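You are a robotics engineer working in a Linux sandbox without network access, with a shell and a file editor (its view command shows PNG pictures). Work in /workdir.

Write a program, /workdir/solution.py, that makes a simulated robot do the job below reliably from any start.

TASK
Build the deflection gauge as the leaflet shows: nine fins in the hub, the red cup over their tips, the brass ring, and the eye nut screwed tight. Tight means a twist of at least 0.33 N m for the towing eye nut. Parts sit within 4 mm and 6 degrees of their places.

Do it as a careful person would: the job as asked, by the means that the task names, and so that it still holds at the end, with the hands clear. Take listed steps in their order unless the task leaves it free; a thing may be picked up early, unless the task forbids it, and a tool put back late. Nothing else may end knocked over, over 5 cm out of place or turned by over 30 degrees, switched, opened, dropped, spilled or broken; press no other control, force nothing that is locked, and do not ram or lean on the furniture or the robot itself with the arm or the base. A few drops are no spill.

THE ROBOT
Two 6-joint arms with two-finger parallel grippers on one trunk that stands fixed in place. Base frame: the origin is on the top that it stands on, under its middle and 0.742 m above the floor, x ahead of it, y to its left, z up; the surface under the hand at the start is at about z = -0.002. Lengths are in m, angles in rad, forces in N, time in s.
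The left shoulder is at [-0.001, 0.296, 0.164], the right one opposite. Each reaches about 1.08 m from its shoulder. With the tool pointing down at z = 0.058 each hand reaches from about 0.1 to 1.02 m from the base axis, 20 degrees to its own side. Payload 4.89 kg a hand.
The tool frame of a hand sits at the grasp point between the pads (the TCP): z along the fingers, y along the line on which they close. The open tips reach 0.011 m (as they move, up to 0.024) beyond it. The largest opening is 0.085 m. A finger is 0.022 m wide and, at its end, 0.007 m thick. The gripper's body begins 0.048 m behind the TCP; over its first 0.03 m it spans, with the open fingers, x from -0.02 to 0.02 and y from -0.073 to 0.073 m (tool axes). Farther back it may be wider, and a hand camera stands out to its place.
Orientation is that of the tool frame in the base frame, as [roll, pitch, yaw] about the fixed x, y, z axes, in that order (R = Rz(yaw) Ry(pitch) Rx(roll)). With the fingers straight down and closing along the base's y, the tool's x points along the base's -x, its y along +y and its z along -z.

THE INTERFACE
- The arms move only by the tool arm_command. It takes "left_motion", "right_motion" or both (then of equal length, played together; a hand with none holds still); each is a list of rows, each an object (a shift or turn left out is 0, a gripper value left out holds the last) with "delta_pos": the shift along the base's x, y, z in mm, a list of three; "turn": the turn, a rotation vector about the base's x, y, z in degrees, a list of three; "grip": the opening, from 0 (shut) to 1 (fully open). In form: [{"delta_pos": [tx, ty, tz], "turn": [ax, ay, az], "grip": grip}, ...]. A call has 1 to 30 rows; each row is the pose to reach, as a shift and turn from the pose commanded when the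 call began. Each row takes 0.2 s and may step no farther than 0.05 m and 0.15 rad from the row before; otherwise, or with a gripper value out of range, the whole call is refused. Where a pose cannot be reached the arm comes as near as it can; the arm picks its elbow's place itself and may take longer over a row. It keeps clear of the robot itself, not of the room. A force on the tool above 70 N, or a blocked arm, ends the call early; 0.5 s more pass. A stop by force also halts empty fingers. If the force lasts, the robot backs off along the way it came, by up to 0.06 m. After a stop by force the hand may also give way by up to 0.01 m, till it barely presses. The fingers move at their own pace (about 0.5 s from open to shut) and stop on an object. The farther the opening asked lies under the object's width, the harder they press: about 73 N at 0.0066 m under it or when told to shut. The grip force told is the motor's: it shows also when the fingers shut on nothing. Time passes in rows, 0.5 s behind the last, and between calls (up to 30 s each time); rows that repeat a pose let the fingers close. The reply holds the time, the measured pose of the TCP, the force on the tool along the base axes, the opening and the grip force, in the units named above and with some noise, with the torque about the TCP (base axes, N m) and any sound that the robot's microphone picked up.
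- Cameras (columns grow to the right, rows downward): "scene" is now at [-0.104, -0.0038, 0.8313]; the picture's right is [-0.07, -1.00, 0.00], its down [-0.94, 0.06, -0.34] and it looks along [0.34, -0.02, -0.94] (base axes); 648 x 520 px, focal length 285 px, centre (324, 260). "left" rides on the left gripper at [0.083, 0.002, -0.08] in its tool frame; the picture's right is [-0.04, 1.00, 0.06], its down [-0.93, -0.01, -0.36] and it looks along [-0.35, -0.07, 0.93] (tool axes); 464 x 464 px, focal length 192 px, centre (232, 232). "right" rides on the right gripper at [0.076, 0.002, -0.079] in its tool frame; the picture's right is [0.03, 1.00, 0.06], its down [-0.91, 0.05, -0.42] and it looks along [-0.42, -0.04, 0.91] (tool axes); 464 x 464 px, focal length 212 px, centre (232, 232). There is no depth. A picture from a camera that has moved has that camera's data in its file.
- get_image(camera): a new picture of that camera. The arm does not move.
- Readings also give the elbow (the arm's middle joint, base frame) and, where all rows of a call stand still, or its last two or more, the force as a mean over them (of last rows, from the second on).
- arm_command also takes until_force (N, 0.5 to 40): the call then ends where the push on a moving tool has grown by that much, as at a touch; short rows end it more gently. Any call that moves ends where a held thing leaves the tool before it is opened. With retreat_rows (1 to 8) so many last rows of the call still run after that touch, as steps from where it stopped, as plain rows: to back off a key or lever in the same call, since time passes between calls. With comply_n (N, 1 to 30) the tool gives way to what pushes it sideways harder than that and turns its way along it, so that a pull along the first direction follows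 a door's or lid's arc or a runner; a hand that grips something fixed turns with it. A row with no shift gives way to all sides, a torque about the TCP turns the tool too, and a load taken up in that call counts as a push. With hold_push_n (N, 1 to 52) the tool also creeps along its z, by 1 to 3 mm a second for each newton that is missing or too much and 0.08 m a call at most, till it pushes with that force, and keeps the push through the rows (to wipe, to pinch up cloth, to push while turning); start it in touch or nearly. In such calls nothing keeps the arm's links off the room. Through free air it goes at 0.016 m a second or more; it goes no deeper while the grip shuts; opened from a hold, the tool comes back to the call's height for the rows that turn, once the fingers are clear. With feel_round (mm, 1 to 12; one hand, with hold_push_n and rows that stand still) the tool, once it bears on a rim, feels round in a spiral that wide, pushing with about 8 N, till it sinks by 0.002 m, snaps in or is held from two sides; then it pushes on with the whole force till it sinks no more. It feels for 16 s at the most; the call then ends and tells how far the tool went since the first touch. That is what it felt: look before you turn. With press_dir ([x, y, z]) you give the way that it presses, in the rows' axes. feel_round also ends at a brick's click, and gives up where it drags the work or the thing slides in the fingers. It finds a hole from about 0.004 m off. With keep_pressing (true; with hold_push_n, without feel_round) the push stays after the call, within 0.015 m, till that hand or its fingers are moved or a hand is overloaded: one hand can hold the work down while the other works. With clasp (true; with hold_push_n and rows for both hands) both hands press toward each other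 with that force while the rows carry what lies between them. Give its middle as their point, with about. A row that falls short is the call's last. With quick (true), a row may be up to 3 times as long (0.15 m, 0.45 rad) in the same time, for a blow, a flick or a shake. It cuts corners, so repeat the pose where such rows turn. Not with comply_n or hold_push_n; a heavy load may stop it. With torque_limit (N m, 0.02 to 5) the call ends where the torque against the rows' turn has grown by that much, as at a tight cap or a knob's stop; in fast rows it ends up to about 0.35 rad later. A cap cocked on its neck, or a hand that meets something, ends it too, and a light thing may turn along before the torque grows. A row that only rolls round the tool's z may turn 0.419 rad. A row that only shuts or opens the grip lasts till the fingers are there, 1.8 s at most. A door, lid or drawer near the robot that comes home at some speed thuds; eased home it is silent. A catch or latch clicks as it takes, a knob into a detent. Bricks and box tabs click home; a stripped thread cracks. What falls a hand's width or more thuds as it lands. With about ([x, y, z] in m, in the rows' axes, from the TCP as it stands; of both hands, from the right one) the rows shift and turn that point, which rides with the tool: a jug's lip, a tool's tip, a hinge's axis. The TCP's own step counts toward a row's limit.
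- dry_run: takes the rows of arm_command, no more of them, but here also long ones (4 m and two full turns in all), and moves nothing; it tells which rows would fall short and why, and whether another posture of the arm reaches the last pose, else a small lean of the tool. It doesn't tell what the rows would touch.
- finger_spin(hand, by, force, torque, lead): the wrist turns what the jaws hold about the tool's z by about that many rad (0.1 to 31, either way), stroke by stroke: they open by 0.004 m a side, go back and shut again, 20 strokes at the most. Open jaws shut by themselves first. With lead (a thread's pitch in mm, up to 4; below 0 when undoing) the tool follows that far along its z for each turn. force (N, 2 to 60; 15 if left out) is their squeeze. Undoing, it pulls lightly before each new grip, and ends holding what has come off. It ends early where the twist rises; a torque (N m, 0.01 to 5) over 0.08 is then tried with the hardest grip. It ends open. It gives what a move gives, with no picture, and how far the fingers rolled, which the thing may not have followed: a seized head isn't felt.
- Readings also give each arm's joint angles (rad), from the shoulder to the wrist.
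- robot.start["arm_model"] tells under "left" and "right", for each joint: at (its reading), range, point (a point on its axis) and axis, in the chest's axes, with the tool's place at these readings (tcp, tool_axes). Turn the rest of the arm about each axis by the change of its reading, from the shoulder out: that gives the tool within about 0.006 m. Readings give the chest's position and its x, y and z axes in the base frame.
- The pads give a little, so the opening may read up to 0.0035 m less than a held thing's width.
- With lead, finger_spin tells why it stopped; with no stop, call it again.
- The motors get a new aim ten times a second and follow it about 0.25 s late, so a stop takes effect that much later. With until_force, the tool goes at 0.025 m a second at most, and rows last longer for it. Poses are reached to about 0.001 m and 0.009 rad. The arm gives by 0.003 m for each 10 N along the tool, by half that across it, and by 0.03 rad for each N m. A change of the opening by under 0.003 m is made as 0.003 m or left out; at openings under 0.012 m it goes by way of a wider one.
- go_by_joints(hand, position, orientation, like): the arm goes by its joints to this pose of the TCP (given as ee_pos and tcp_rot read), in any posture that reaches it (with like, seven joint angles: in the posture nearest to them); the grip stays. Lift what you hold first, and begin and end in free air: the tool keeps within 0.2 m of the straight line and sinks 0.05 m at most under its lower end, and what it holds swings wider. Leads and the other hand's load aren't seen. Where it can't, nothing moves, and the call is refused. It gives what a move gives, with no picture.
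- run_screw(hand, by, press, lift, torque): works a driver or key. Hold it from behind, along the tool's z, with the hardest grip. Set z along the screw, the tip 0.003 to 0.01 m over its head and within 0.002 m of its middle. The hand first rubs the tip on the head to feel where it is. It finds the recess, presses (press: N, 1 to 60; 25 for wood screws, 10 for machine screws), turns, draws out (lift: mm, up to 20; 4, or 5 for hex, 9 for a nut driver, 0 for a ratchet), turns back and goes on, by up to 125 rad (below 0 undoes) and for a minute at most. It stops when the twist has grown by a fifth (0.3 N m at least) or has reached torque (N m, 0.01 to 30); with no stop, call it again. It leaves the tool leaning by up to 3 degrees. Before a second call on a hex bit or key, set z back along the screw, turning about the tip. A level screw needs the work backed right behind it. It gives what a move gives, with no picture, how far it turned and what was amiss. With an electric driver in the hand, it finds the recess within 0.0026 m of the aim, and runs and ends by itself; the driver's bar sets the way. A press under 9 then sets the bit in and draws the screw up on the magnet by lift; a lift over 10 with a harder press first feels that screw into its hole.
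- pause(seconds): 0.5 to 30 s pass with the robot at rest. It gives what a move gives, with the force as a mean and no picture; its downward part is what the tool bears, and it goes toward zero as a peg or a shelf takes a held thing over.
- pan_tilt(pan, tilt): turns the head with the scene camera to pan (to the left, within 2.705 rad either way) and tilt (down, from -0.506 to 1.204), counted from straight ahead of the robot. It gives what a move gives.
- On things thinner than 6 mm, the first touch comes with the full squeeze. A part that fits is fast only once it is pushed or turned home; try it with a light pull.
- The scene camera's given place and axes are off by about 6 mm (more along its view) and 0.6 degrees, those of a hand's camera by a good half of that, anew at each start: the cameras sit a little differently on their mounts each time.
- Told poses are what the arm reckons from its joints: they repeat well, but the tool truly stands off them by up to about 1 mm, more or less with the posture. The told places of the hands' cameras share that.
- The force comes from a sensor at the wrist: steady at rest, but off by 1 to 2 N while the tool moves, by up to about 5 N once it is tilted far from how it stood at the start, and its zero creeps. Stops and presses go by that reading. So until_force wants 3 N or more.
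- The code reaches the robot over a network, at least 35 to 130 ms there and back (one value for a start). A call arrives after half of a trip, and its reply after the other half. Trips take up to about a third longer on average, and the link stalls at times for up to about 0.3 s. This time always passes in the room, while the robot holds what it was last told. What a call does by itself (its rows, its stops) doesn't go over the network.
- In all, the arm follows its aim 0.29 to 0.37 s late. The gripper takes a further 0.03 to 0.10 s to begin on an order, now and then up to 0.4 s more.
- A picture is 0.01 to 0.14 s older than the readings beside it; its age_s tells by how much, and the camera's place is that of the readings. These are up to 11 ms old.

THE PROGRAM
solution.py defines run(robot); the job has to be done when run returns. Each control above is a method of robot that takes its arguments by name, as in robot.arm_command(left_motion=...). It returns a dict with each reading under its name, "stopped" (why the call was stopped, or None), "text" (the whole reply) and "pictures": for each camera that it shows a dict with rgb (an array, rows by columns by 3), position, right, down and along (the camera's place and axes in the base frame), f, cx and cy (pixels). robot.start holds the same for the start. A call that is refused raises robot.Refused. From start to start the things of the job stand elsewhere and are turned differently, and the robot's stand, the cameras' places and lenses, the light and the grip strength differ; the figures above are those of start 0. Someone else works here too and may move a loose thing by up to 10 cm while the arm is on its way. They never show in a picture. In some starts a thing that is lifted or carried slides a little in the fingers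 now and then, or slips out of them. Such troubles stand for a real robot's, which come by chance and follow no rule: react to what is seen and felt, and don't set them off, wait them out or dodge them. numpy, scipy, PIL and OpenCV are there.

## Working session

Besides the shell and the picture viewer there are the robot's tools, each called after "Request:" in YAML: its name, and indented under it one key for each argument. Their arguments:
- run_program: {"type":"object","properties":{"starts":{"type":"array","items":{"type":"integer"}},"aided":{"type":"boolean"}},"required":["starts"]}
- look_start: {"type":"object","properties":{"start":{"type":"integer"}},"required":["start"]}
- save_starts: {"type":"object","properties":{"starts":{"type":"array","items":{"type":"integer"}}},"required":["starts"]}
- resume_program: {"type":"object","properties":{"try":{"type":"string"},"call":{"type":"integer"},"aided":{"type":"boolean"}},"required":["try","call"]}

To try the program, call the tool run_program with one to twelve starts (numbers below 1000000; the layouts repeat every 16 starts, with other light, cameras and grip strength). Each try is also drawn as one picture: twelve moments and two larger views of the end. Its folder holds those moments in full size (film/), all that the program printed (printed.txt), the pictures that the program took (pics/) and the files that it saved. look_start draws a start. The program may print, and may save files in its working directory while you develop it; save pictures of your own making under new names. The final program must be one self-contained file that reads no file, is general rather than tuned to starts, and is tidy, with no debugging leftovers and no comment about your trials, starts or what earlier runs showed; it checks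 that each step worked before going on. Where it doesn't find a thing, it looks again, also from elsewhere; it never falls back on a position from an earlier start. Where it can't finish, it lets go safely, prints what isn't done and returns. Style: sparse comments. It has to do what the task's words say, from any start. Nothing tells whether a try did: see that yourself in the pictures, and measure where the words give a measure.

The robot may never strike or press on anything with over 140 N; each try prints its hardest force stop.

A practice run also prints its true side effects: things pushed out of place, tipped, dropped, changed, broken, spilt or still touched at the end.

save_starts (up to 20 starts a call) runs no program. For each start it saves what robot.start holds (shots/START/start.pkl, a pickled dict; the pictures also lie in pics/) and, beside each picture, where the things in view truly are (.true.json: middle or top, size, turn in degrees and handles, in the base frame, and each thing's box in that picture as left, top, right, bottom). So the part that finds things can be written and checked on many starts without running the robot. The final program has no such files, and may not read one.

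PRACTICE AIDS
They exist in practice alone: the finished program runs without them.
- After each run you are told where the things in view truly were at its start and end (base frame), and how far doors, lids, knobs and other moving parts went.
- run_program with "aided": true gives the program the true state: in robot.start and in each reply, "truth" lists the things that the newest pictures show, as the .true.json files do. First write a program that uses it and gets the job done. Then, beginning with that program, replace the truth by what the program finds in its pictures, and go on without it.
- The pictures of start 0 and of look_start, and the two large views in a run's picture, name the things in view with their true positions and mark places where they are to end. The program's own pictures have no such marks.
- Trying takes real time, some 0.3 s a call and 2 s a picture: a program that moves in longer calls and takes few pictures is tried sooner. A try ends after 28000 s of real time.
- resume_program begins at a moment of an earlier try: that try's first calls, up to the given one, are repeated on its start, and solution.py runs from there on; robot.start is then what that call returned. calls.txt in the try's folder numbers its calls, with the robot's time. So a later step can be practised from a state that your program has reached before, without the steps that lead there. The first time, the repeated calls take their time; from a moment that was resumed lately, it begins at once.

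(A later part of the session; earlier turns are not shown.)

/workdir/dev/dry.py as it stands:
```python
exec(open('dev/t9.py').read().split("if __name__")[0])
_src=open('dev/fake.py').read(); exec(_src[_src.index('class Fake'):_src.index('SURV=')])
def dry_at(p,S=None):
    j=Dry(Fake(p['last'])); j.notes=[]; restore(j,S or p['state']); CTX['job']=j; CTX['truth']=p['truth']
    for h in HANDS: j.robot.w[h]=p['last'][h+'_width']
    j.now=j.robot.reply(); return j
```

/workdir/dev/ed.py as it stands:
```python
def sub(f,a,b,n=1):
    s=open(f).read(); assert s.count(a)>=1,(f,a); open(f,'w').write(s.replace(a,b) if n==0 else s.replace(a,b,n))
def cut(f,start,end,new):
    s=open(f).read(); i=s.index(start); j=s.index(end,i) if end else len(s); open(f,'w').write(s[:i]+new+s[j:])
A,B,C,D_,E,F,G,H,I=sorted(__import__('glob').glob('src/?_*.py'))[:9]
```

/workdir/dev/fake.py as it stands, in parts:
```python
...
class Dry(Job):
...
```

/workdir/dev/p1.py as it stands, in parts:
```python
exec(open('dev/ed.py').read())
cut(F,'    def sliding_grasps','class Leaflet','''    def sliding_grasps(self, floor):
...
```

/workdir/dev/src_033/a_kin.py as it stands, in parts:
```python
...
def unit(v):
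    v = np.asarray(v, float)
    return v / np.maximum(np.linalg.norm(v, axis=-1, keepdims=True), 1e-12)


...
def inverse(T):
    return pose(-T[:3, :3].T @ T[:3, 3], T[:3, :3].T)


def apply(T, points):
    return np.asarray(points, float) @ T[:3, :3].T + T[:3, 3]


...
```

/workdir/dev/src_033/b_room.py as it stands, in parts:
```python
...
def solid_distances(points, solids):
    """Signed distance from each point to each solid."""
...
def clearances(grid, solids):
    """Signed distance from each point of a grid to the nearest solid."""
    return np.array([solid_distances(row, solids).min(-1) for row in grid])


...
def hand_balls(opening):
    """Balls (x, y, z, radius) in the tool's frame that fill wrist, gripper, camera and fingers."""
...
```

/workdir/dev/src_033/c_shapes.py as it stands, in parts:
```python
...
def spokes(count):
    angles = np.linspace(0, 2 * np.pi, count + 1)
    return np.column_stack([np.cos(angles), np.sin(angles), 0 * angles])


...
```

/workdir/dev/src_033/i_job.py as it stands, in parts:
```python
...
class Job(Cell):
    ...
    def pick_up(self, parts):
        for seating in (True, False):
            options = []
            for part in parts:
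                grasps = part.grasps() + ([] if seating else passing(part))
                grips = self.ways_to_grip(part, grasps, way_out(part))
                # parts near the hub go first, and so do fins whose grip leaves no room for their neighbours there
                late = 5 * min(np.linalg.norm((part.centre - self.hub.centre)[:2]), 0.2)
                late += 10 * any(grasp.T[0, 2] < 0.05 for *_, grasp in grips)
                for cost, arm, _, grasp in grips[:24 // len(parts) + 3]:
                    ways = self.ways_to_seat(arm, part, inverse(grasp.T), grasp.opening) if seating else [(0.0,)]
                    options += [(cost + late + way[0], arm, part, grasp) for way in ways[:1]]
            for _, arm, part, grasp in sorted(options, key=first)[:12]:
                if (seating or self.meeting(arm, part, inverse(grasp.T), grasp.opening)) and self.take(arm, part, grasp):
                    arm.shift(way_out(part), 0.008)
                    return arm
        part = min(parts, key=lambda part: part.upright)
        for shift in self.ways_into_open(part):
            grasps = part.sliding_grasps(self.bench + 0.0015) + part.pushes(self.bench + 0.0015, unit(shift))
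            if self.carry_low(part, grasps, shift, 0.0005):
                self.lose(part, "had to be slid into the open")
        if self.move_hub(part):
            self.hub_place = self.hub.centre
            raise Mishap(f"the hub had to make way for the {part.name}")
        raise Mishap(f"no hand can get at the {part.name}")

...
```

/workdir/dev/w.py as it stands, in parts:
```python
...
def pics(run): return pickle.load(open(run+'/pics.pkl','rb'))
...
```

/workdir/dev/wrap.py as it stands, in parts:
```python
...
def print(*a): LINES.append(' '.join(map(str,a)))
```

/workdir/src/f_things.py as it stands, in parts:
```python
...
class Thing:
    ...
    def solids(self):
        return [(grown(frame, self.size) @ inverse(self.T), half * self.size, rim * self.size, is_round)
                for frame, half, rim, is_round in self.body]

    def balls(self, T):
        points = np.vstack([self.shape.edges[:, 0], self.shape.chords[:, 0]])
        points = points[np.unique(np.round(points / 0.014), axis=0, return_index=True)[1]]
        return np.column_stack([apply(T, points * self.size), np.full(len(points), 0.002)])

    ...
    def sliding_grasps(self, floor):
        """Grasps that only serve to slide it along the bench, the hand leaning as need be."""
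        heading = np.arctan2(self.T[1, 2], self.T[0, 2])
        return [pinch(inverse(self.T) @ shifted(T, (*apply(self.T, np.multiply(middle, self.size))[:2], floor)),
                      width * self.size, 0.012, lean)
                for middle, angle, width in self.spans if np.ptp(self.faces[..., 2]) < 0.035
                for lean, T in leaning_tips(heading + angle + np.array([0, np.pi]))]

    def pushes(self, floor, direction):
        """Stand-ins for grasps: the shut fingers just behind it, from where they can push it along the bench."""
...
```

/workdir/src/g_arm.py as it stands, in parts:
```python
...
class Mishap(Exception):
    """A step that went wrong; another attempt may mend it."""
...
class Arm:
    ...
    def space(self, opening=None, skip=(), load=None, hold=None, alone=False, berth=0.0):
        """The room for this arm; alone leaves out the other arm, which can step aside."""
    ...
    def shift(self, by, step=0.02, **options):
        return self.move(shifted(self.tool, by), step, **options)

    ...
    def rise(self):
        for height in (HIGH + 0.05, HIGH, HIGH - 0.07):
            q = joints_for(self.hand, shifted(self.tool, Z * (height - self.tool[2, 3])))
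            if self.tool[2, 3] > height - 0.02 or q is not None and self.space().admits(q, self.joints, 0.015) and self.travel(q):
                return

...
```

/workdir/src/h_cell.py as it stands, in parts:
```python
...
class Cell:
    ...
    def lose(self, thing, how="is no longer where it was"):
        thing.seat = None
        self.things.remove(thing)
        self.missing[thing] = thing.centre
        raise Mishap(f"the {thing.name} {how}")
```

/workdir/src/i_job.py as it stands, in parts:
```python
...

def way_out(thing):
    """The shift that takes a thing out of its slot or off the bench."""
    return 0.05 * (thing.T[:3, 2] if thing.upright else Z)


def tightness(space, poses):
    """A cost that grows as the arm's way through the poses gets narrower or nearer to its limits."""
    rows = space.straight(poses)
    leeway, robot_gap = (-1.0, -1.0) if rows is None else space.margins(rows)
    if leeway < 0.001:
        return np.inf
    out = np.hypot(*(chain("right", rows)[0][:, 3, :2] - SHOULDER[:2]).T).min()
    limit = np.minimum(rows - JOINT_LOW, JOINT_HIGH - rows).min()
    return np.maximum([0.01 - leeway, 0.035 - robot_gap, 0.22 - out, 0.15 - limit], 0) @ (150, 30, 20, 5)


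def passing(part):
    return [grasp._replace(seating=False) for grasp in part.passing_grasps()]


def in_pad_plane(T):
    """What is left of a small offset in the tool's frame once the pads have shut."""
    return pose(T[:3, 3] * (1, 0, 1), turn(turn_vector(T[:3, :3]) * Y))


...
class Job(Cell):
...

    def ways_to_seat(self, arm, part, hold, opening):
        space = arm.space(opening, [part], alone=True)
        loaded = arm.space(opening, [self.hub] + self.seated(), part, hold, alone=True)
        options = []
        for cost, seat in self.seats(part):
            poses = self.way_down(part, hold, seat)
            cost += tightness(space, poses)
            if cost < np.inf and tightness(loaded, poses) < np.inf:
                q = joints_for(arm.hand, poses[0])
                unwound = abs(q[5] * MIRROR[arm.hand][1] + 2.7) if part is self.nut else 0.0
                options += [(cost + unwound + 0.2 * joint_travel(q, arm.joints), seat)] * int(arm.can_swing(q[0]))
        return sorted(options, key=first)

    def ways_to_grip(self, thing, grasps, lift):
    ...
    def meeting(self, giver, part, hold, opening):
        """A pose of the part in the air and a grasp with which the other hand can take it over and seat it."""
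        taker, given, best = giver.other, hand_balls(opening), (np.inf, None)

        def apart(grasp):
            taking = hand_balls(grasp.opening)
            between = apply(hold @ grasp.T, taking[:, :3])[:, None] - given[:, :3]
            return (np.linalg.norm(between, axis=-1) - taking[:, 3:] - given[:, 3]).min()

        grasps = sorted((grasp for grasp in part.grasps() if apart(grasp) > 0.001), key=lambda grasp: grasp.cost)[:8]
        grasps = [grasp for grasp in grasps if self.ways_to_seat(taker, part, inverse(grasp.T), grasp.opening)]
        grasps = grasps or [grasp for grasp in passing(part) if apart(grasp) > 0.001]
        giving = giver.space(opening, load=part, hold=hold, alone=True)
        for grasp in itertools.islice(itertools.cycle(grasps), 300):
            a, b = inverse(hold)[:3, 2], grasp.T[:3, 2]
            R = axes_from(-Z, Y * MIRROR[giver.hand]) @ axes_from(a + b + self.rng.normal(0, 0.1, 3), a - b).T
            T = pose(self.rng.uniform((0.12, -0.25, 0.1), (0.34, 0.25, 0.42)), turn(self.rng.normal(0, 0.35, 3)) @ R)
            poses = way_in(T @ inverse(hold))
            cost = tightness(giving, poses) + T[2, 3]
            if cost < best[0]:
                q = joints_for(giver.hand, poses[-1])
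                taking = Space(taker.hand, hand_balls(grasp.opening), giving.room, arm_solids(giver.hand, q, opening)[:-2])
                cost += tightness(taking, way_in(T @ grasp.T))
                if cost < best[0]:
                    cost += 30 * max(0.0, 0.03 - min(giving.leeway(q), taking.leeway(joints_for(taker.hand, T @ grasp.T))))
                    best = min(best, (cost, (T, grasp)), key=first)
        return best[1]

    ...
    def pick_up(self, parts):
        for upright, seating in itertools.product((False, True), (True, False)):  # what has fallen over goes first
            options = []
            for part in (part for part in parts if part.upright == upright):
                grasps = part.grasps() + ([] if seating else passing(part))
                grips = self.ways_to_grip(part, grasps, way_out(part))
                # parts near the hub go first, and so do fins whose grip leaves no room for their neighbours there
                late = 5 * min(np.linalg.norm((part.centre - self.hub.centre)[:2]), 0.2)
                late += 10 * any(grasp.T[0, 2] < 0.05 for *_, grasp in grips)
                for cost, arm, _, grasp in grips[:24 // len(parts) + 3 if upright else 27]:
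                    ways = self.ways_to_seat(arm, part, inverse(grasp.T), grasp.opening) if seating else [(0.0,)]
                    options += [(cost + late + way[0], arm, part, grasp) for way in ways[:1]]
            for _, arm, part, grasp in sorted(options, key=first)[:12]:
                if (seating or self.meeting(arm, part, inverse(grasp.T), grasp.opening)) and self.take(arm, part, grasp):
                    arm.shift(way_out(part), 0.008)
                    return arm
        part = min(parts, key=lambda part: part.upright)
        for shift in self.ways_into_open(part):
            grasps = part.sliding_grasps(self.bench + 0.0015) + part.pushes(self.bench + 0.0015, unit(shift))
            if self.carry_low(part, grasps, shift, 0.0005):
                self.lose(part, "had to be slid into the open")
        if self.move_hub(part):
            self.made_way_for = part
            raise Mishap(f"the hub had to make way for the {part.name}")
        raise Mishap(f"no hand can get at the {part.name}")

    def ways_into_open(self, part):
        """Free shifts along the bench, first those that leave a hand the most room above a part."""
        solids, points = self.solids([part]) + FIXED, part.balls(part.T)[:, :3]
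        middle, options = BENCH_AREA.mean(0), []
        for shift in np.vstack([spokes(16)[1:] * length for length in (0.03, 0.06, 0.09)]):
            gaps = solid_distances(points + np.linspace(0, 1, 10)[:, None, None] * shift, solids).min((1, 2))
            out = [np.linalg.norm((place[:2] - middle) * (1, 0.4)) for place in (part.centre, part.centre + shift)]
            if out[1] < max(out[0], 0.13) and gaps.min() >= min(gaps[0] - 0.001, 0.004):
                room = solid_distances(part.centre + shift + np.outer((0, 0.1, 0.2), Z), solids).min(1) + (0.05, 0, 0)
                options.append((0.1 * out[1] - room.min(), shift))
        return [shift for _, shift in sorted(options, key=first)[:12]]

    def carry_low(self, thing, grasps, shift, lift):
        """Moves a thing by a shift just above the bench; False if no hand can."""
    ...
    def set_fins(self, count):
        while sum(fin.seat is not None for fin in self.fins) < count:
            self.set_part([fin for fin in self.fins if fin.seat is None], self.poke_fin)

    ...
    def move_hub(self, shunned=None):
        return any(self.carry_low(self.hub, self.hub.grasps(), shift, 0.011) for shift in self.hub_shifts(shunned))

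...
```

```bash
cd /workdir; export OMP_NUM_THREADS=1 OPENBLAS_NUM_THREADS=1; grep -n -A4 "^def spokes" src/*.py; python - <<'E'
exec(open('dev/ed.py').read())
cut(I,'def way_out(thing)','def tightness','')
sub(I,'''def in_pad_plane''','''def apart(a, b):
    """Whether two hands can hold a thing with these grasps at once."""
    A, B = hand_balls(a.opening), hand_balls(b.opening)
    between = apply(a.T, A[:, :3])[:, None] - apply(b.T, B[:, :3])
    return (np.linalg.norm(between, axis=-1) - A[:, 3:] - B[:, 3]).min() > 0.001


def in_pad_plane''')
sub(I,'''    def ways_to_seat(''','''    def way_out(self, part):
        """The shift that takes a part out of its slot, or off the bench and out from under its neighbours."""
        def squeeze(shift):
            gaps = self.gaps_along(part, shift)
            return np.maximum(min(gaps[0] - 0.001, 0.005) - gaps, 0).sum()

        return 0.05 * part.T[:3, 2] if part.upright else min(0.05 * (Z + spokes(8)), key=squeeze)

    def gaps_along(self, part, shift):
        points = part.balls(part.T)[:, :3] + np.linspace(0, 1, 10)[:, None, None] * shift
        return clearances(points, self.solids([part]) + FIXED).min(1)

    def ways_to_seat(''')
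cut(I,'''        taker, given, best = giver.other''','''        giving = giver.space(''','''        def seating(arm, grasps):
            grasps = sorted(grasps, key=lambda grasp: grasp.cost)[:8]
            return [grasp for grasp in grasps if self.ways_to_seat(arm, part, inverse(grasp.T), grasp.opening)]

        taker, given, best = giver.other, Grasp(inverse(hold), 0.0, opening, 0.0), (np.inf, None)
        grasps = seating(taker, [grasp for grasp in part.grasps() if apart(grasp, given)])
        if not grasps:  # it will have to be handed back
            ends = seating(giver, part.grasps()) or part.grasps()
            grasps = [grasp for grasp in passing(part) if apart(grasp, given) and any(apart(grasp, end) for end in ends)]
''')
sub(I,"self.ways_to_grip(part, grasps, way_out(part))","self.ways_to_grip(part, grasps, self.way_out(part))")
sub(I,"arm.shift(way_out(part), 0.008)","arm.shift(lift, 0.008)")
sub(I,'''                if (seating or self.meeting(arm''','''                lift = self.way_out(part)
                if (seating or self.meeting(arm''')
sub(I,'''        solids, points = self.solids([part]) + FIXED, part.balls(part.T)[:, :3]
        middle, options = BENCH_AREA.mean(0), []
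''','''        solids, middle, options = self.solids([part]) + FIXED, BENCH_AREA.mean(0), []
''')
sub(I,"gaps = solid_distances(points + np.linspace(0, 1, 10)[:, None, None] * shift, solids).min((1, 2))","gaps = self.gaps_along(part, shift)")
E
(timeout 560 python dev/t6.py 1 fin 60 26,32,43 2>&1 &  timeout 560 python dev/t6.py 2 fin 60 12 2>&1; wait)
```

```text
src/c_shapes.py:48:def spokes(count):
src/c_shapes.py-49-    angles = np.linspace(0, 2 * np.pi, count + 1)
src/c_shapes.py-50-    return np.column_stack([np.cos(angles), np.sin(angles), 0 * angles])
src/c_shapes.py-51-
src/c_shapes.py-52-
OK  12 5 [0.245 0.002] z 0.000 R0.3<the fin had to be slid>R1.0L1.3 cpu 4
OK  26 7 [0.154 0.178] z -0.004 R2.9<the fin had to be slid>R<the hub had to make wa>LR0.8 cpu 8
OK  32 13 [0.144 0.196] z -0.002 R1.8L1.8R0.7 cpu 2
OK  43 7 [0.24  0.085] z -0.004 R1.8L1.3 cpu 1
```

```bash
cd /workdir; export OMP_NUM_THREADS=1 OPENBLAS_NUM_THREADS=1; python - <<'E'
exec(open('dev/ed.py').read())
sub(I,"return 0.05 * part.T[:3, 2] if part.upright else min(0.05 * (Z + spokes(8)), key=squeeze)","return 0.05 * part.T[:3, 2] if part.upright else min(0.05 * np.vstack([Z, Z + spokes(8)]), key=squeeze)")
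E
(timeout 570 python dev/t6.py 1 fin 60 > /tmp/g1.txt 2>&1 &  timeout 570 python dev/t6.py 2 fin 60 > /tmp/g2.txt 2>&1; wait); cat /tmp/g1.txt /tmp/g2.txt | cut -c1-3 | sort | uniq -c; grep -h "BAD" /tmp/g1.txt /tmp/g2.txt | sed 's/the fin had to be slid/S/g; s/the hub had to make wa/H/g' | cut -c1-170
```

```text
     10 BAD
    110 OK 
BAD 0 7 [0.099 0.048] z -0.004 R2.9<S>R<H><no hand can get at the> cpu 10
BAD 18 5 [0.074 0.055] z 0.000 R2.6<S>L<H><no hand can get at the> cpu 6
BAD 28 5 [0.088 0.007] z 0.000 <no hand can get at the> cpu 3
BAD 29 1 [ 0.088 -0.008] z -0.002 L<H><no hand can get at the> cpu 5
BAD 51 3 [0.216 0.066] z 0.022 <no hand can get at the> cpu 1
BAD 6 8 [0.048 0.075] z 0.000 R2.6<S>R2.9<S>L2.9<S>R2.6<S>L2.9<S>R2.6<S>L2.9<S> cpu 8
BAD 31 11 [ 0.175 -0.14 ] z -0.001 L<H><no hand can get at the> cpu 11
BAD 36 5 [0.089 0.054] z 0.000 L<H><no hand can get at the> cpu 4
BAD 45 5 [0.095 0.039] z 0.028 L<H><no hand can get at the> cpu 2
BAD 49 5 [ 0.233 -0.043] z 0.000 L2.6<S><no hand can get at the> cpu 5
```

```bash
cd /workdir; export OMP_NUM_THREADS=1 OPENBLAS_NUM_THREADS=1; python - <<'E'
exec(open('dev/ed.py').read())
cut(I,'''        part = min(parts, key=lambda part: part.upright)''','''    def ways_into_open''','''        for part in parts:
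            self.bring_into_open(part)
        raise Mishap(f"no hand can get at the {parts[0].name}")

    def bring_into_open(self, part):
        for shift in self.ways_into_open(part):
            grasps = part.sliding_grasps(self.bench + 0.0015) + part.pushes(self.bench + 0.0015, unit(shift))
            if self.carry_low(part, grasps, shift, 0.0005):
                self.lose(part, "had to be slid into the open")
        if self.move_hub(part):
            self.made_way_for = part
            raise Mishap(f"the hub had to make way for the {part.name}")

''')
E
cat > dev/t11.py <<'E'
# planning from recorded states that have a fallen fin
exec(open('dev/dry.py').read())
def search(s,t): del s.missing[t]; s.things.append(t); [a.rise() for a in s.arms.values()]
Dry.search=search
for run in sys.argv[1:]:
    P=pics(run); n=0
    for k,p in enumerate(P):
        S=p['state']
        if not S or S['missing'] or any(a[1] is not None for a in S['arms'].values()): continue
        m=sum(t[0]=='Fin' and t[1][2,2]<.9 for t in S['things'])
        if m>n:
            j=dry_at(p); ok=True; t0=time.time(); c=[f.centre for f in j.fins if not f.upright]
            for cnt in range(1,10):
                for _ in range(9):
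                    try: j.set_fins(cnt); j.notes.append('|'); break
                    except Mishap as e:
                        j.notes.append('<%s>'%str(e)[:22].replace('the fin had to be slid','S').replace('the hub had to make wa','H'))
                        for t in list(j.missing): j.search(t)
                        if 'no hand' in str(e): ok=False; break
                else: ok=False
                if not ok or all(f.upright for f in j.fins): break
            print('OK ' if ok else 'BAD',run,p['n'],*c,''.join(j.notes),'cpu %d'%(time.time()-t0),flush=True)
        n=m
E
(timeout 570 python dev/t11.py runs/033_start6* > /tmp/g1.txt 2>&1 &  timeout 570 python dev/t11.py runs/033_start7* > /tmp/g2.txt 2>&1; wait); cat /tmp/g1.txt /tmp/g2.txt | cut -c1-230
```

```text
OK  runs/033_start65 153 [ 0.2968 -0.1663  0.0022] ||||RL0.2| cpu 1
OK  runs/033_start67 262 [ 0.1053 -0.0323 -0.0067] |||||||R1.0L1.3| cpu 1
OK  runs/033_start69 194 [ 0.2104 -0.1884  0.0027] |||LR1.3| cpu 1
OK  runs/033_start69 307 [ 0.2104 -0.1884  0.0027] [ 0.2161 -0.1707  0.0076] |||||LR|RL0.2| cpu 2
OK  runs/033_start70 84 [ 0.0656  0.1246 -0.0022] LR0.7| cpu 2
OK  runs/033_start70 125 [ 0.0656  0.1246 -0.0022] [0.0279 0.1689 0.0028] L0.9R0.2|LR0.2| cpu 3
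OK  runs/033_start71 101 [ 0.2677  0.2684 -0.0032] |L1.0R1.3| cpu 1
OK  runs/033_start71 258 [ 0.2677  0.2684 -0.0032] [ 0.2682  0.268  -0.0021] |RL0.2|L1.0R1.3| cpu 3
OK  runs/033_start71 326 [ 0.2677  0.2684 -0.0032] [ 0.2682  0.268  -0.0021] [ 0.3132 -0.1046 -0.0035] |RL0.2|L1.0R0.2|R1.9L1.6| cpu 4
OK  runs/033_start72 211 [ 0.1267 -0.0953 -0.0001] ||||RL1.3| cpu 1
OK  runs/033_start72 240 [ 0.1267 -0.0953 -0.0001] [ 0.3936 -0.1795  0.029 ] ||||L1.4R0.8|RL0.7| cpu 3
OK  runs/033_start73 248 [0.2761 0.0424 0.027 ] |||||||LR1.6| cpu 1
OK  runs/033_start74 86 [ 0.3467  0.1097 -0.0033] L|L0.2|L0.2|L0.5|L0.2|L0.2|R0.2|R0.2|R2.9<S>LR| cpu 12
OK  runs/033_start74 273 [ 0.3467  0.1097 -0.0033] [ 0.282  -0.0199 -0.0038] |||L1.0R1.6|R0.2|R0.2|R0.2|L0.2|L2.0<S>LR1.3| cpu 7
```

```bash
cd /workdir; cat src/c_shapes.py src/d_sight.py
```

```text
# ---------------------------------------------------------------- the parts' shapes

MM = 0.001


class Shape:
    """Triangles, points with tangents on the sharp edges, and chords with normals on the curved faces."""

    def __init__(self, faces=(), edges=(), chords=()):
        self.faces = np.reshape(faces, (-1, 3, 3))
        self.edges = np.reshape(edges, (-1, 2, 3))
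        self.chords = np.reshape(chords, (-1, 4, 3))

    def __add__(self, other):
        return Shape(*(np.concatenate(both) for both in zip(vars(self).values(), vars(other).values())))

    def placed(self, T):
        R = T[:3, :3].T
        return Shape(apply(T, self.faces), np.hstack([apply(T, self.edges[:, :1]), self.edges[:, 1:] @ R]),
                     np.hstack([apply(T, self.chords[:, :2]), self.chords[:, 2:] @ R]))

    def outline(self, eye):
        """Points and tangents on the sharp edges, and where the curved faces turn away from the eye."""
        a, b, m, n = self.chords.transpose(1, 0, 2)
        u, v = ((eye - a) * m).sum(1), ((eye - b) * n).sum(1)
        k = u * v < 0
        t = (u[k] / (u[k] - v[k]))[:, None]
        points = a[k] + t * (b - a)[k]
        tangents = unit(np.cross(m[k] + t * (n - m)[k], eye - points))
        return np.vstack([self.edges[:, 0], points]), np.vstack([self.edges[:, 1], tangents])


def skin(grid):
    a, b, c, d = grid[:-1, :-1], grid[1:, :-1], grid[1:, 1:], grid[:-1, 1:]
    return Shape(np.stack([a, b, c, a, c, d], 2))


def strokes(corners, spacing, closed=True):
    corners, edges = np.array(corners, float), []
    for a, b in zip(corners if closed else corners[:-1], np.roll(corners, -1, 0)):
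        n = round(np.linalg.norm(b - a) / spacing)
        edges += [((a + (b - a) * (k + 0.5) / n) * MM, unit(b - a)) for k in range(n)]
    return Shape(edges=edges)


def spokes(count):
    angles = np.linspace(0, 2 * np.pi, count + 1)
    return np.column_stack([np.cos(angles), np.sin(angles), 0 * angles])


def lathe(profile, sharp, spacing):
    """A turned part from (radius, height) pairs; sharp lists those that show as a circle."""
    profile, out = np.array(profile) * MM, spokes(32)
    shape = skin(np.array([r * spokes(16) + z * Z for r, z in profile]))
    for r, z in profile[list(sharp)]:
        shape += Shape(edges=[(r * u + z * Z, np.cross(Z, u)) for u in spokes(int(2 * np.pi * r / MM / spacing))[1:]])
    for a, b in zip(profile, profile[1:]):
        normals = unit((b - a)[1] * out - (b - a)[0] * Z)
        n = round(abs(b - a)[1] / MM / spacing) if b[1] > a[1] else 0
        for r, z in (a + (b - a) * (k + 0.5) / n for k in range(n)):
            points = r * out + z * Z
            shape += Shape(chords=np.stack([points[:-1], points[1:], normals[:-1], normals[1:]], 1))
    return shape


def torus(major, minor):
    out, around = spokes(24)[:, None], spokes(16)[None]
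    normals = out * around[..., :1] + Z * around[..., 1:2]
    grid = (major * out + minor * normals) * MM
    across = np.stack([grid[1:, :-1], grid[1:, 1:], normals[1:, :-1], normals[1:, 1:]], 2)
    along = np.stack([grid[:-1, 1::2], grid[1:, 1::2], normals[:-1, 1::2], normals[1:, 1::2]], 2)
    return skin(grid[:, ::2]) + Shape(chords=across) + Shape(chords=along)


def prism(section, half, middle, spacing):
    """A section of (x, z) corners, all in sight of its middle, drawn out along y."""
    rims = np.array([[(x, y, z) for x, z in section + section[:1]] for y in (-half, half)])
    hubs = np.array([[(middle[0], y, middle[1])] * (len(section) + 1) for y in (-half, half)])
    shape = skin(np.array([hubs[0], rims[0], rims[1], hubs[1]]) * MM)
    for corners in [*rims, *rims.transpose(1, 0, 2)[1:]]:
        shape += strokes(corners, spacing if len(corners) > 2 else min(spacing, half * 0.7), closed=False)
    return shape


def rack_shape(slots):
    half = (slots - 1) * RACK_PITCH / MM / 2 + 18
    return (prism([(-36, 0), (36, 0), (36, 8), (-36, 8)], half, (0, 4), 8)
            + prism([(-28, 8), (22.2, 8), (22.2, 32.6), (-28, 32.6)], half, (0, 20), 8))


def rack_seats(slots):
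    return [pose((-0.0155, (k - (slots - 1) / 2) * RACK_PITCH, 0.008)) for k in range(slots)]


FINS, RACK_PITCH = 9, 0.0435
HUB_SEATS = [flat_pose(0, 0, 0, 2 * np.pi * k / FINS) @ pose((0.0145, 0, 0.0082)) for k in range(FINS)]
SLOT_DEPTH, HUB_RADIUS, HUB_TOP, STUD_TOP = 0.0244, 0.0475, 0.0326, 0.2125
CUP_SEAT, RING_SEAT, NUT_SEAT = 0.158, 0.189, 0.1995

SLOT = strokes([(-0.5, -2.75, 24.5), (19, -2.75, 24.5), (19, 2.75, 24.5), (-0.5, 2.75, 24.5)], 3.5)
HUB = sum((SLOT.placed(seat) for seat in HUB_SEATS),
          lathe([(47.4, 0), (47.3, 32.7), (10.2, 32.7), (10.2, 192), (5.3, 197), (5.3, 212), (0, 212)], (0, 1, 3, 5), 5))
HUB_BASE = Shape(HUB.faces, HUB.edges[HUB.edges[:, 0, 2] < 0.05], HUB.chords[HUB.chords[:, 0, 2] < 0.1])
FIN_SECTION = [(0, 0), (18.5, 0), (18.5, 24.3), (31.4, 24.3), (60, 59), (60, 112), (27, 146.8), (8.1, 146.8),
               (8.1, 157.7), (6, 159.8), (0, 159.8)]
FIN_CORNERS = np.insert(FIN_SECTION, 1, 0, axis=1) * MM
FIN = prism(FIN_SECTION, 2.5, (4, 80), 5)
CUP = lathe([(10.5, 12), (24, 12), (29, 0), (30.3, 0), (30.3, 14), (17.7, 18), (17.7, 30.5), (10.5, 30.5), (10.5, 12)],
            (0, 3, 4, 5, 6, 7), 3.5)
RING = lathe([(10.9, 0.4), (18.6, 0.4), (18.6, 10), (10.9, 10), (10.9, 0.4)], range(4), 2.5)
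NUT = (lathe([(6, 12), (6, 0), (14.4, 0), (14.4, 13.6), (8.5, 20.7), (0, 20.7)], (1, 2, 3), 3)
       + torus(17.35, 5.1).placed(pose((0, 0, 0.0371), turn(Y * np.pi / 2))))
PAGE = np.array([(97.5, 212.5, 0), (0, 212.5, 269), (0, -212.5, 269), (97.5, -212.5, 0)])
PAGE_SIDES = [strokes(PAGE[[k - 1, k]], 25, closed=False) for k in range(4)]
LEAFLET = prism([(-97.5, 0), (97.5, 0), (0, 269)], 212.5, (0, 90), 12)


# ---------------------------------------------------------------- pictures

def balls_in(solid):
    """A row of balls that about fills a solid."""
    frame, half, rim, is_round = solid
    k = 2 if is_round else half.argmax()
    radius = half[0] if is_round else np.sort(half)[1] + rim
    end = max(half[k] + rim - 0.6 * radius, 0)
    centres = apply(inverse(frame), np.linspace(-end, end, int(3 * end / radius) + 2)[:, None] * np.eye(3)[k])
    return np.column_stack([centres, np.full(len(centres), radius)])


FIXED_BALLS = np.vstack([balls_in(solid) for solid in FIXED])


def ball_ranges(eye, rays, balls):
    """How far each ray from the eye runs before it meets a ball."""
    centres = (balls[:, :3] - eye).astype(np.float32)
    outside = (centres ** 2).sum(1) - balls[:, 3].astype(np.float32) ** 2
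    along = rays.astype(np.float32) @ centres[outside > 0].T
    inside = along ** 2 - outside[outside > 0]
    return np.where((inside > 0) & (along > 0), along - np.sqrt(np.abs(inside)), 9.0).min(-1)


def face_ranges(eye, rays, faces):
    """How far each ray from the eye runs before it meets a triangle."""
    if not len(rays):
        return np.zeros(0)
    axes = axes_from(unit((0.3, 0.5, 0.8)), rays.mean(0))
    rays, corners = (rays @ axes).astype(np.float32), ((faces - eye) @ axes).astype(np.float32)
    flat, spread = (v[..., :2] / np.maximum(v[..., 2:], 1e-4) for v in (corners, rays))
    a, b, c = corners[np.all((flat.max(1) > spread.min(0)) & (flat.min(1) < spread.max(0)), 1)].transpose(1, 0, 2)
    volume = (a * np.cross(b, c)).sum(1)
    real = np.abs(volume) > 1e-11
    u, v, w = (rays @ (np.cross(p, q)[real].T / volume[real]) for p, q in ((b, c), (c, a), (a, b)))
    return 1 / np.where(np.minimum(np.minimum(u, v), w) >= 0, u + v + w, 0).max(1, initial=0.1)


def sample(image, pixels, method=cv2.INTER_LINEAR):
    pixels = np.asarray(pixels, np.float32)
    values = np.float32(cv2.remap(image, pixels.reshape(len(pixels), -1, 2), None, method))
    return values.reshape(pixels.shape[:-1] + image.shape[2:])


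def doubled(directions):
    """Directions at twice their angle, so that opposite ones are alike."""
    x, y = directions[..., 0], directions[..., 1]
    return np.stack([x * x - y * y, 2 * x * y], -1) / (x * x + y * y + 1e-18)[..., None]


def squares(directions):
    """The like of doubled for directions in space: the product of two is the square of that of the directions."""
    return directions[..., [0, 1, 2, 0, 1, 2]] * directions[..., [0, 1, 2, 1, 2, 0]] * np.sqrt(np.float32([1, 1, 1, 2, 2, 2]))


def edge_field(image):
    """At each pixel, the doubled direction of the colour's steepest change, times that change."""
    level = cv2.GaussianBlur(image, (0, 0), 5) + 25
    gx, gy = (cv2.Scharr(image, cv2.CV_32F, k, 1 - k, scale=1 / 32) / level for k in (1, 0))
    field = np.dstack([(gx * gx - gy * gy) @ np.ones(3, np.float32), (2 * gx * gy) @ np.ones(3, np.float32)])
    return field / np.sqrt(np.hypot(field[..., :1], field[..., 1:]) + 1e-12)


def crests(field, grain):
    """The edge field thinned to its crests, with strong edges all counting alike."""
    strength = np.hypot(field[..., 0], field[..., 1]) + 1e-9
    return field * ((strength / cv2.dilate(strength, np.ones((3, 3)))) ** 4 * strength
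                    / (strength ** 2 + grain ** 2))[..., None]


class View:
    """One picture of a hand's camera."""

    def __init__(self, picture, hand, mount, robot_balls):
        u, _, vt = np.linalg.svd(np.column_stack([picture["right"], picture["down"], picture["along"]]))
        self.told, self.hand, self.mount = pose(picture["position"], u @ vt), hand, mount
        smooth = cv2.GaussianBlur(np.asarray(picture["rgb"], np.float32), (0, 0), 0.55)
        self.rgb, self.edges, self.focal = np.uint8(smooth.round()), edge_field(smooth), picture["f"]
        self.centre = np.array([picture["cx"], picture["cy"]]) - 0.5
        self.extent = np.array(self.rgb.shape[1::-1])
        self.robot_balls = np.vstack([robot_balls, FIXED_BALLS])
        self.grain = 2.5 * float(np.median(np.linalg.norm(self.edges[:len(self.rgb) // 2], axis=-1))) + 0.005
        self.blurs = {}

    @property
    def T(self):
        return self.told @ self.mount

    @property
    def eye(self):
        return self.T[:3, 3]

    def project(self, points):
        local = apply(inverse(self.T), points)
        return self.centre + self.focal * local[..., :2] / np.maximum(local[..., 2:], 1e-3)

    def rays(self, pixels):
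        flat = (pixels - self.centre) / self.focal
        return unit(np.concatenate([flat, np.ones_like(flat[..., :1])], -1) @ self.T[:3, :3].T)

    def on_level(self, pixels, z):
        rays = self.rays(pixels)
        return self.eye + rays * (z - self.eye[2]) / rays[..., 2:]

    def frames(self, pixels):
        return np.all((pixels > 3) & (pixels < self.extent - 4), -1)

    def range_map(self, cast):
        """A coarse look-up of how far the rays through pixels run."""
        ranges = cast(self.rays(np.dstack(np.meshgrid(*(np.arange(1.5, n, 4) for n in self.extent)))))
        ranges = cv2.erode(ranges, np.ones((3, 3)))
        return lambda pixels: sample(ranges, (pixels - 1.5) / 4, cv2.INTER_NEAREST)

    def robot_ranges(self):
        return self.range_map(lambda rays: ball_ranges(self.eye, rays, self.robot_balls))

    def open_to(self, points):
        """The pixels of a grid of points, and which of them are in the picture and not behind the robot."""
        pixels = self.project(points)
        free = self.robot_ranges(pixels) > np.linalg.norm(points - self.eye, axis=-1)
        return pixels, free & self.frames(pixels)

    def lines(self, points, blur):
        """The blurred edges at the pixels of some points."""
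        if blur not in self.blurs:
            field = cv2.GaussianBlur(crests(self.edges, self.grain), (0, 0), blur)[::blur, ::blur] * (1.5 + 1.3 * blur)
            self.blurs[blur] = field / np.sqrt(1 + (field ** 2).sum(-1, keepdims=True))
        return sample(self.blurs[blur], self.project(points) / blur)

    def outline(self, shape, T, size, blockers=None):
        """The shape's edge points and tangents that show here, in its own frame."""
        eye = self.eye
        points, tangents = shape.outline(apply(inverse(T), eye) / size)
        world = apply(T, points * size)
        ranges, rays = np.linalg.norm(world - eye, axis=1), unit(world - eye)
        keep = np.flatnonzero(self.frames(self.project(world)) & (np.abs((rays @ T[:3, :3] * tangents).sum(1)) < 0.98))
        keep = keep[ball_ranges(eye, rays[keep], self.robot_balls) > ranges[keep]]
        keep = keep[face_ranges(eye, rays[keep], apply(T, shape.faces * size)) > ranges[keep] - 0.0012]
        if blockers is not None:
            keep = keep[face_ranges(eye, rays[keep], blockers) > ranges[keep] - 0.002]
        keep = keep[np.unique(self.project(world[keep]) // 2 @ (1, 4096), return_index=True)[1]]
        return points[keep], tangents[keep]

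    def normals(self, points, tangents):
        along = unit(self.project(points + 1e-4 * tangents) - self.project(points))
        return along[..., ::-1] * (1, -1)

    def edge_forms(self, grids, blockers, blur):
        """For each grid of points, quadratic forms that tell how well an edge of any direction suits the picture."""
        ranges = self.range_map(lambda rays: np.array([face_ranges(self.eye, row, blockers) for row in rays]))
        field = crests(self.edges, self.grain)
        field = cv2.GaussianBlur(field, (0, 0), blur) - cv2.GaussianBlur(field, (0, 0), 4 * blur)
        for points in grids:
            pixels, shown = self.open_to(points)
            shown &= ranges(pixels) > np.linalg.norm(points - self.eye, axis=-1) - 0.004
            edges, rays = sample(field, pixels), unit(points - self.eye)
            across = (unit(np.cross(self.T[:3, 1], rays)) + 1j * unit(np.cross(rays, self.T[:3, 0]))).astype(np.complex64)
            yield (squares(across) * ((1j * edges[..., 1] - edges[..., 0]) * shown)[..., None]).real, shown


def level_grid(low, high, cell, z):
    xs, ys = np.meshgrid(np.arange(low[0], high[0], cell), np.arange(low[1], high[1], cell))
    return np.dstack([xs, ys, np.full_like(xs, z)])


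# ---------------------------------------------------------------- where the cameras really sit

def grain_matches(views, z, reach, cell=0.0015, half=13):
    """Pixels of pairs of views that show the same patch of the bench's grain."""
    grid, maps, found = level_grid((-0.15, -0.7), (0.7, 0.7), cell, z), [], []
    for view in views:
        pixels, shown = view.open_to(grid)
        image = sample(np.log(view.rgb.mean(-1, np.float32) + 25), pixels, cv2.INTER_CUBIC)
        shown = (shown & (unit(view.eye - grid)[..., 2] > 0.55)).astype(np.uint8)
        maps.append((cv2.GaussianBlur(image, (0, 0), 0.6) - cv2.GaussianBlur(image, (0, 0), 4),
                     cv2.erode(shown, np.ones((2 * (half + reach) + 1,) * 2), borderValue=0)))
    wide = half + reach
    for a, b in itertools.combinations(range(len(views)), 2):
        pairs = []
        for i, j in np.argwhere((maps[a][1] & maps[b][1])[::18, ::18]) * 18:
            likeness = cv2.matchTemplate(maps[b][0][i - wide:i + wide + 1, j - wide:j + wide + 1],
                                         maps[a][0][i - half:i + half + 1, j - half:j + half + 1], cv2.TM_CCOEFF_NORMED)
            _, best, _, (x, y) = cv2.minMaxLoc(likeness)
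            if best < 0.75 or min(x, y) == 0 or max(x, y) == 2 * reach:
                continue
            n = likeness[y - 1:y + 2, x - 1:x + 2].astype(float).T
            skew = (n[2, 2] + n[0, 0] - n[0, 2] - n[2, 0]) / 4
            curve = -np.array([[n[2, 1] - 2 * n[1, 1] + n[0, 1], skew], [skew, n[1, 2] - 2 * n[1, 1] + n[1, 0]]])
            if np.linalg.eigvalsh(curve)[0] > 0.025:
                shift = np.linalg.solve(curve, [n[2, 1] - n[0, 1], n[1, 2] - n[1, 0]]) / 2 + (x - reach, y - reach)
                pairs.append((grid[i, j], grid[i, j] + np.append(shift * cell, 0)))
        if pairs:
            first, second = np.transpose(pairs, (1, 0, 2))
            found.append((views[a], views[a].project(first), views[b], views[b].project(second)))
    return found


def calibrate(views, z):
    """Corrects the mount that one camera's views share till they agree about the bench; gives its height."""
    mount = views[0].mount
    x = np.array([*mount[:3, 3], *turn_vector(mount[:3, :3]), z])

    def misses(x, matches):
        mount[:] = pose(x[:3], turn(x[3:6]))
        apart = [(a.on_level(p, x[6]) - b.on_level(q, x[6]))[:, :2].ravel() / MM for a, p, b, q in matches]
        return np.concatenate(apart + [x * 30])

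    for reach in (8, 3):
        matches = grain_matches(views, x[6], reach)
        for scale in (2.0, 0.3):
            x = optimize.least_squares(misses, x, args=(matches,), loss="cauchy", f_scale=scale, x_scale=0.01).x
        left = np.abs(misses(x, matches))
    return x[6], int((left < 0.6).sum() // 2)


# ---------------------------------------------------------------- fitting shapes to edges

class Slack:
    """How far a pose may be off: shifts and turns in a frame, and a share of the size."""

    def __init__(self, frame, shifts, turns, size=0.0):
        self.frame = frame
        self.spread = np.array([*np.broadcast_to(shifts, 3), *np.broadcast_to(turns, 3), size])

    def moves(self, steps):
        steps = np.atleast_2d(steps) * self.spread
        moves = np.tile(np.eye(4), (len(steps), 1, 1))
        moves[:, :3, :3], moves[:, :3, 3] = turn(steps[:, 3:6]), steps[:, :3]
        return self.frame @ moves @ inverse(self.frame), np.exp(steps[:, 6])

    def carry(self, steps, T, size, points):
        moves, growth = self.moves(steps)
        poses = moves @ T
        return size * growth[:, None, None] * (points @ poses[:, :3, :3].transpose(0, 2, 1)) + poses[:, None, :3, 3]


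class Fit:
    """A shape's pose, found by laying its edges on those in the views."""

    def __init__(self, shape, T, size, slack, views, blockers=None):
        self.shape, self.first, self.slack, self.views, self.blockers = shape, (T, size), slack, views, blockers
        self.step = np.zeros(7)
        self.points, self.support = np.zeros((0, 3)), np.zeros(0)

    @property
    def count(self):
        return len(self.support)

    @property
    def score(self):
        return self.support.sum() / max(self.count, 1)

    @property
    def T(self):
        return self.slack.moves(self.step)[0][0] @ self.first[0]

    @property
    def size(self):
        return self.slack.moves(self.step)[1][0] * self.first[1]

    def sighted(self, most):
        T, size, rng = self.T, self.size, np.random.default_rng(0)
        for view in self.views:
            points, tangents = view.outline(self.shape, T, size, self.blockers)
            keep = rng.permutation(len(points))[:most]
            if len(keep) > 3:
                yield view, points[keep], view.normals(apply(T, points[keep] * size), tangents[keep] @ T[:3, :3].T)

    def search(self, blurs=(4, 2, 2, 1), tries=500):
        """Tries many poses within the slack, closing in on the best."""
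        rng, sighted = np.random.default_rng(0), list(self.sighted(max(50, 400 // len(self.views))))
        if sighted:
            best, spread = self.step[None], 1.0
            for blur in blurs:
                steps = np.vstack([best, best[rng.integers(len(best), size=tries)] + rng.normal(0, spread, (tries, 7))])
                votes = [(view.lines(self.slack.carry(steps, *self.first, points), blur) * doubled(normals)).sum(-1)
                         for view, points, normals in sighted]
                scores = np.hstack(votes).mean(1) - 0.004 * (steps[:, self.slack.spread > 0] ** 2).sum(1)
                best, spread = steps[np.argsort(-scores)[:tries // 50]], spread * 0.4
            self.step = best[0]
        return self

    def refine(self, reaches=(4, 2.5, 1.5)):
        for reach in reaches:
            offsets, rates, peaks, places = np.arange(-reach - 1, reach + 1.1, 0.5), [], [], []
            sighted = list(self.sighted(400))
            if not sighted:
                self.points, self.support = np.zeros((0, 3)), np.zeros(0)
                break
            for view, points, normals in sighted:
                probes = self.step + np.vstack([np.zeros(7), 1e-3 * np.eye(7)])
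                pixels = view.project(self.slack.carry(probes, *self.first, points))
                rates.append(((pixels[1:] - pixels[0]) * normals).sum(-1).T / 1e-3)
                across = sample(view.edges, pixels[0][:, None] + offsets[:, None] * normals[:, None], cv2.INTER_CUBIC)
                strength = (across * doubled(normals)[:, None]).sum(-1) / view.grain
                before, at, after = strength[:, :-2], strength[:, 1:-1], strength[:, 2:]
                aligned = at * view.grain > 0.6 * np.linalg.norm(across[:, 1:-1], axis=-1)
                peaks.append(np.where(aligned & (at > before) & (at >= after), at ** 2 / (at ** 2 + 1), 0))
                places.append(offsets[1:-1] + 0.25 * (after - before) / np.maximum(2 * at - before - after, 1e-6))
            rates, peaks, places = np.vstack(rates), np.vstack(peaks), np.vstack(places)
            change, rows = np.zeros(7), np.arange(len(rates))
            for width in np.geomspace(reach * 0.8, max(reach * 0.3, 0.7), 6):
                pull = peaks * np.exp(-0.5 * ((places - (rates @ change)[:, None]) / width) ** 2)
                pick = pull.argmax(1)
                weighted = rates.T * pull[rows, pick] / (1 + width ** 2)
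                stiffness = weighted @ rates + np.eye(7)
                change = np.linalg.solve(stiffness, weighted @ places[rows, pick] - self.step)
            self.step = self.step + change
            self.points, self.support = np.vstack([points for _, points, _ in sighted]), pull.max(1)
        return self
```

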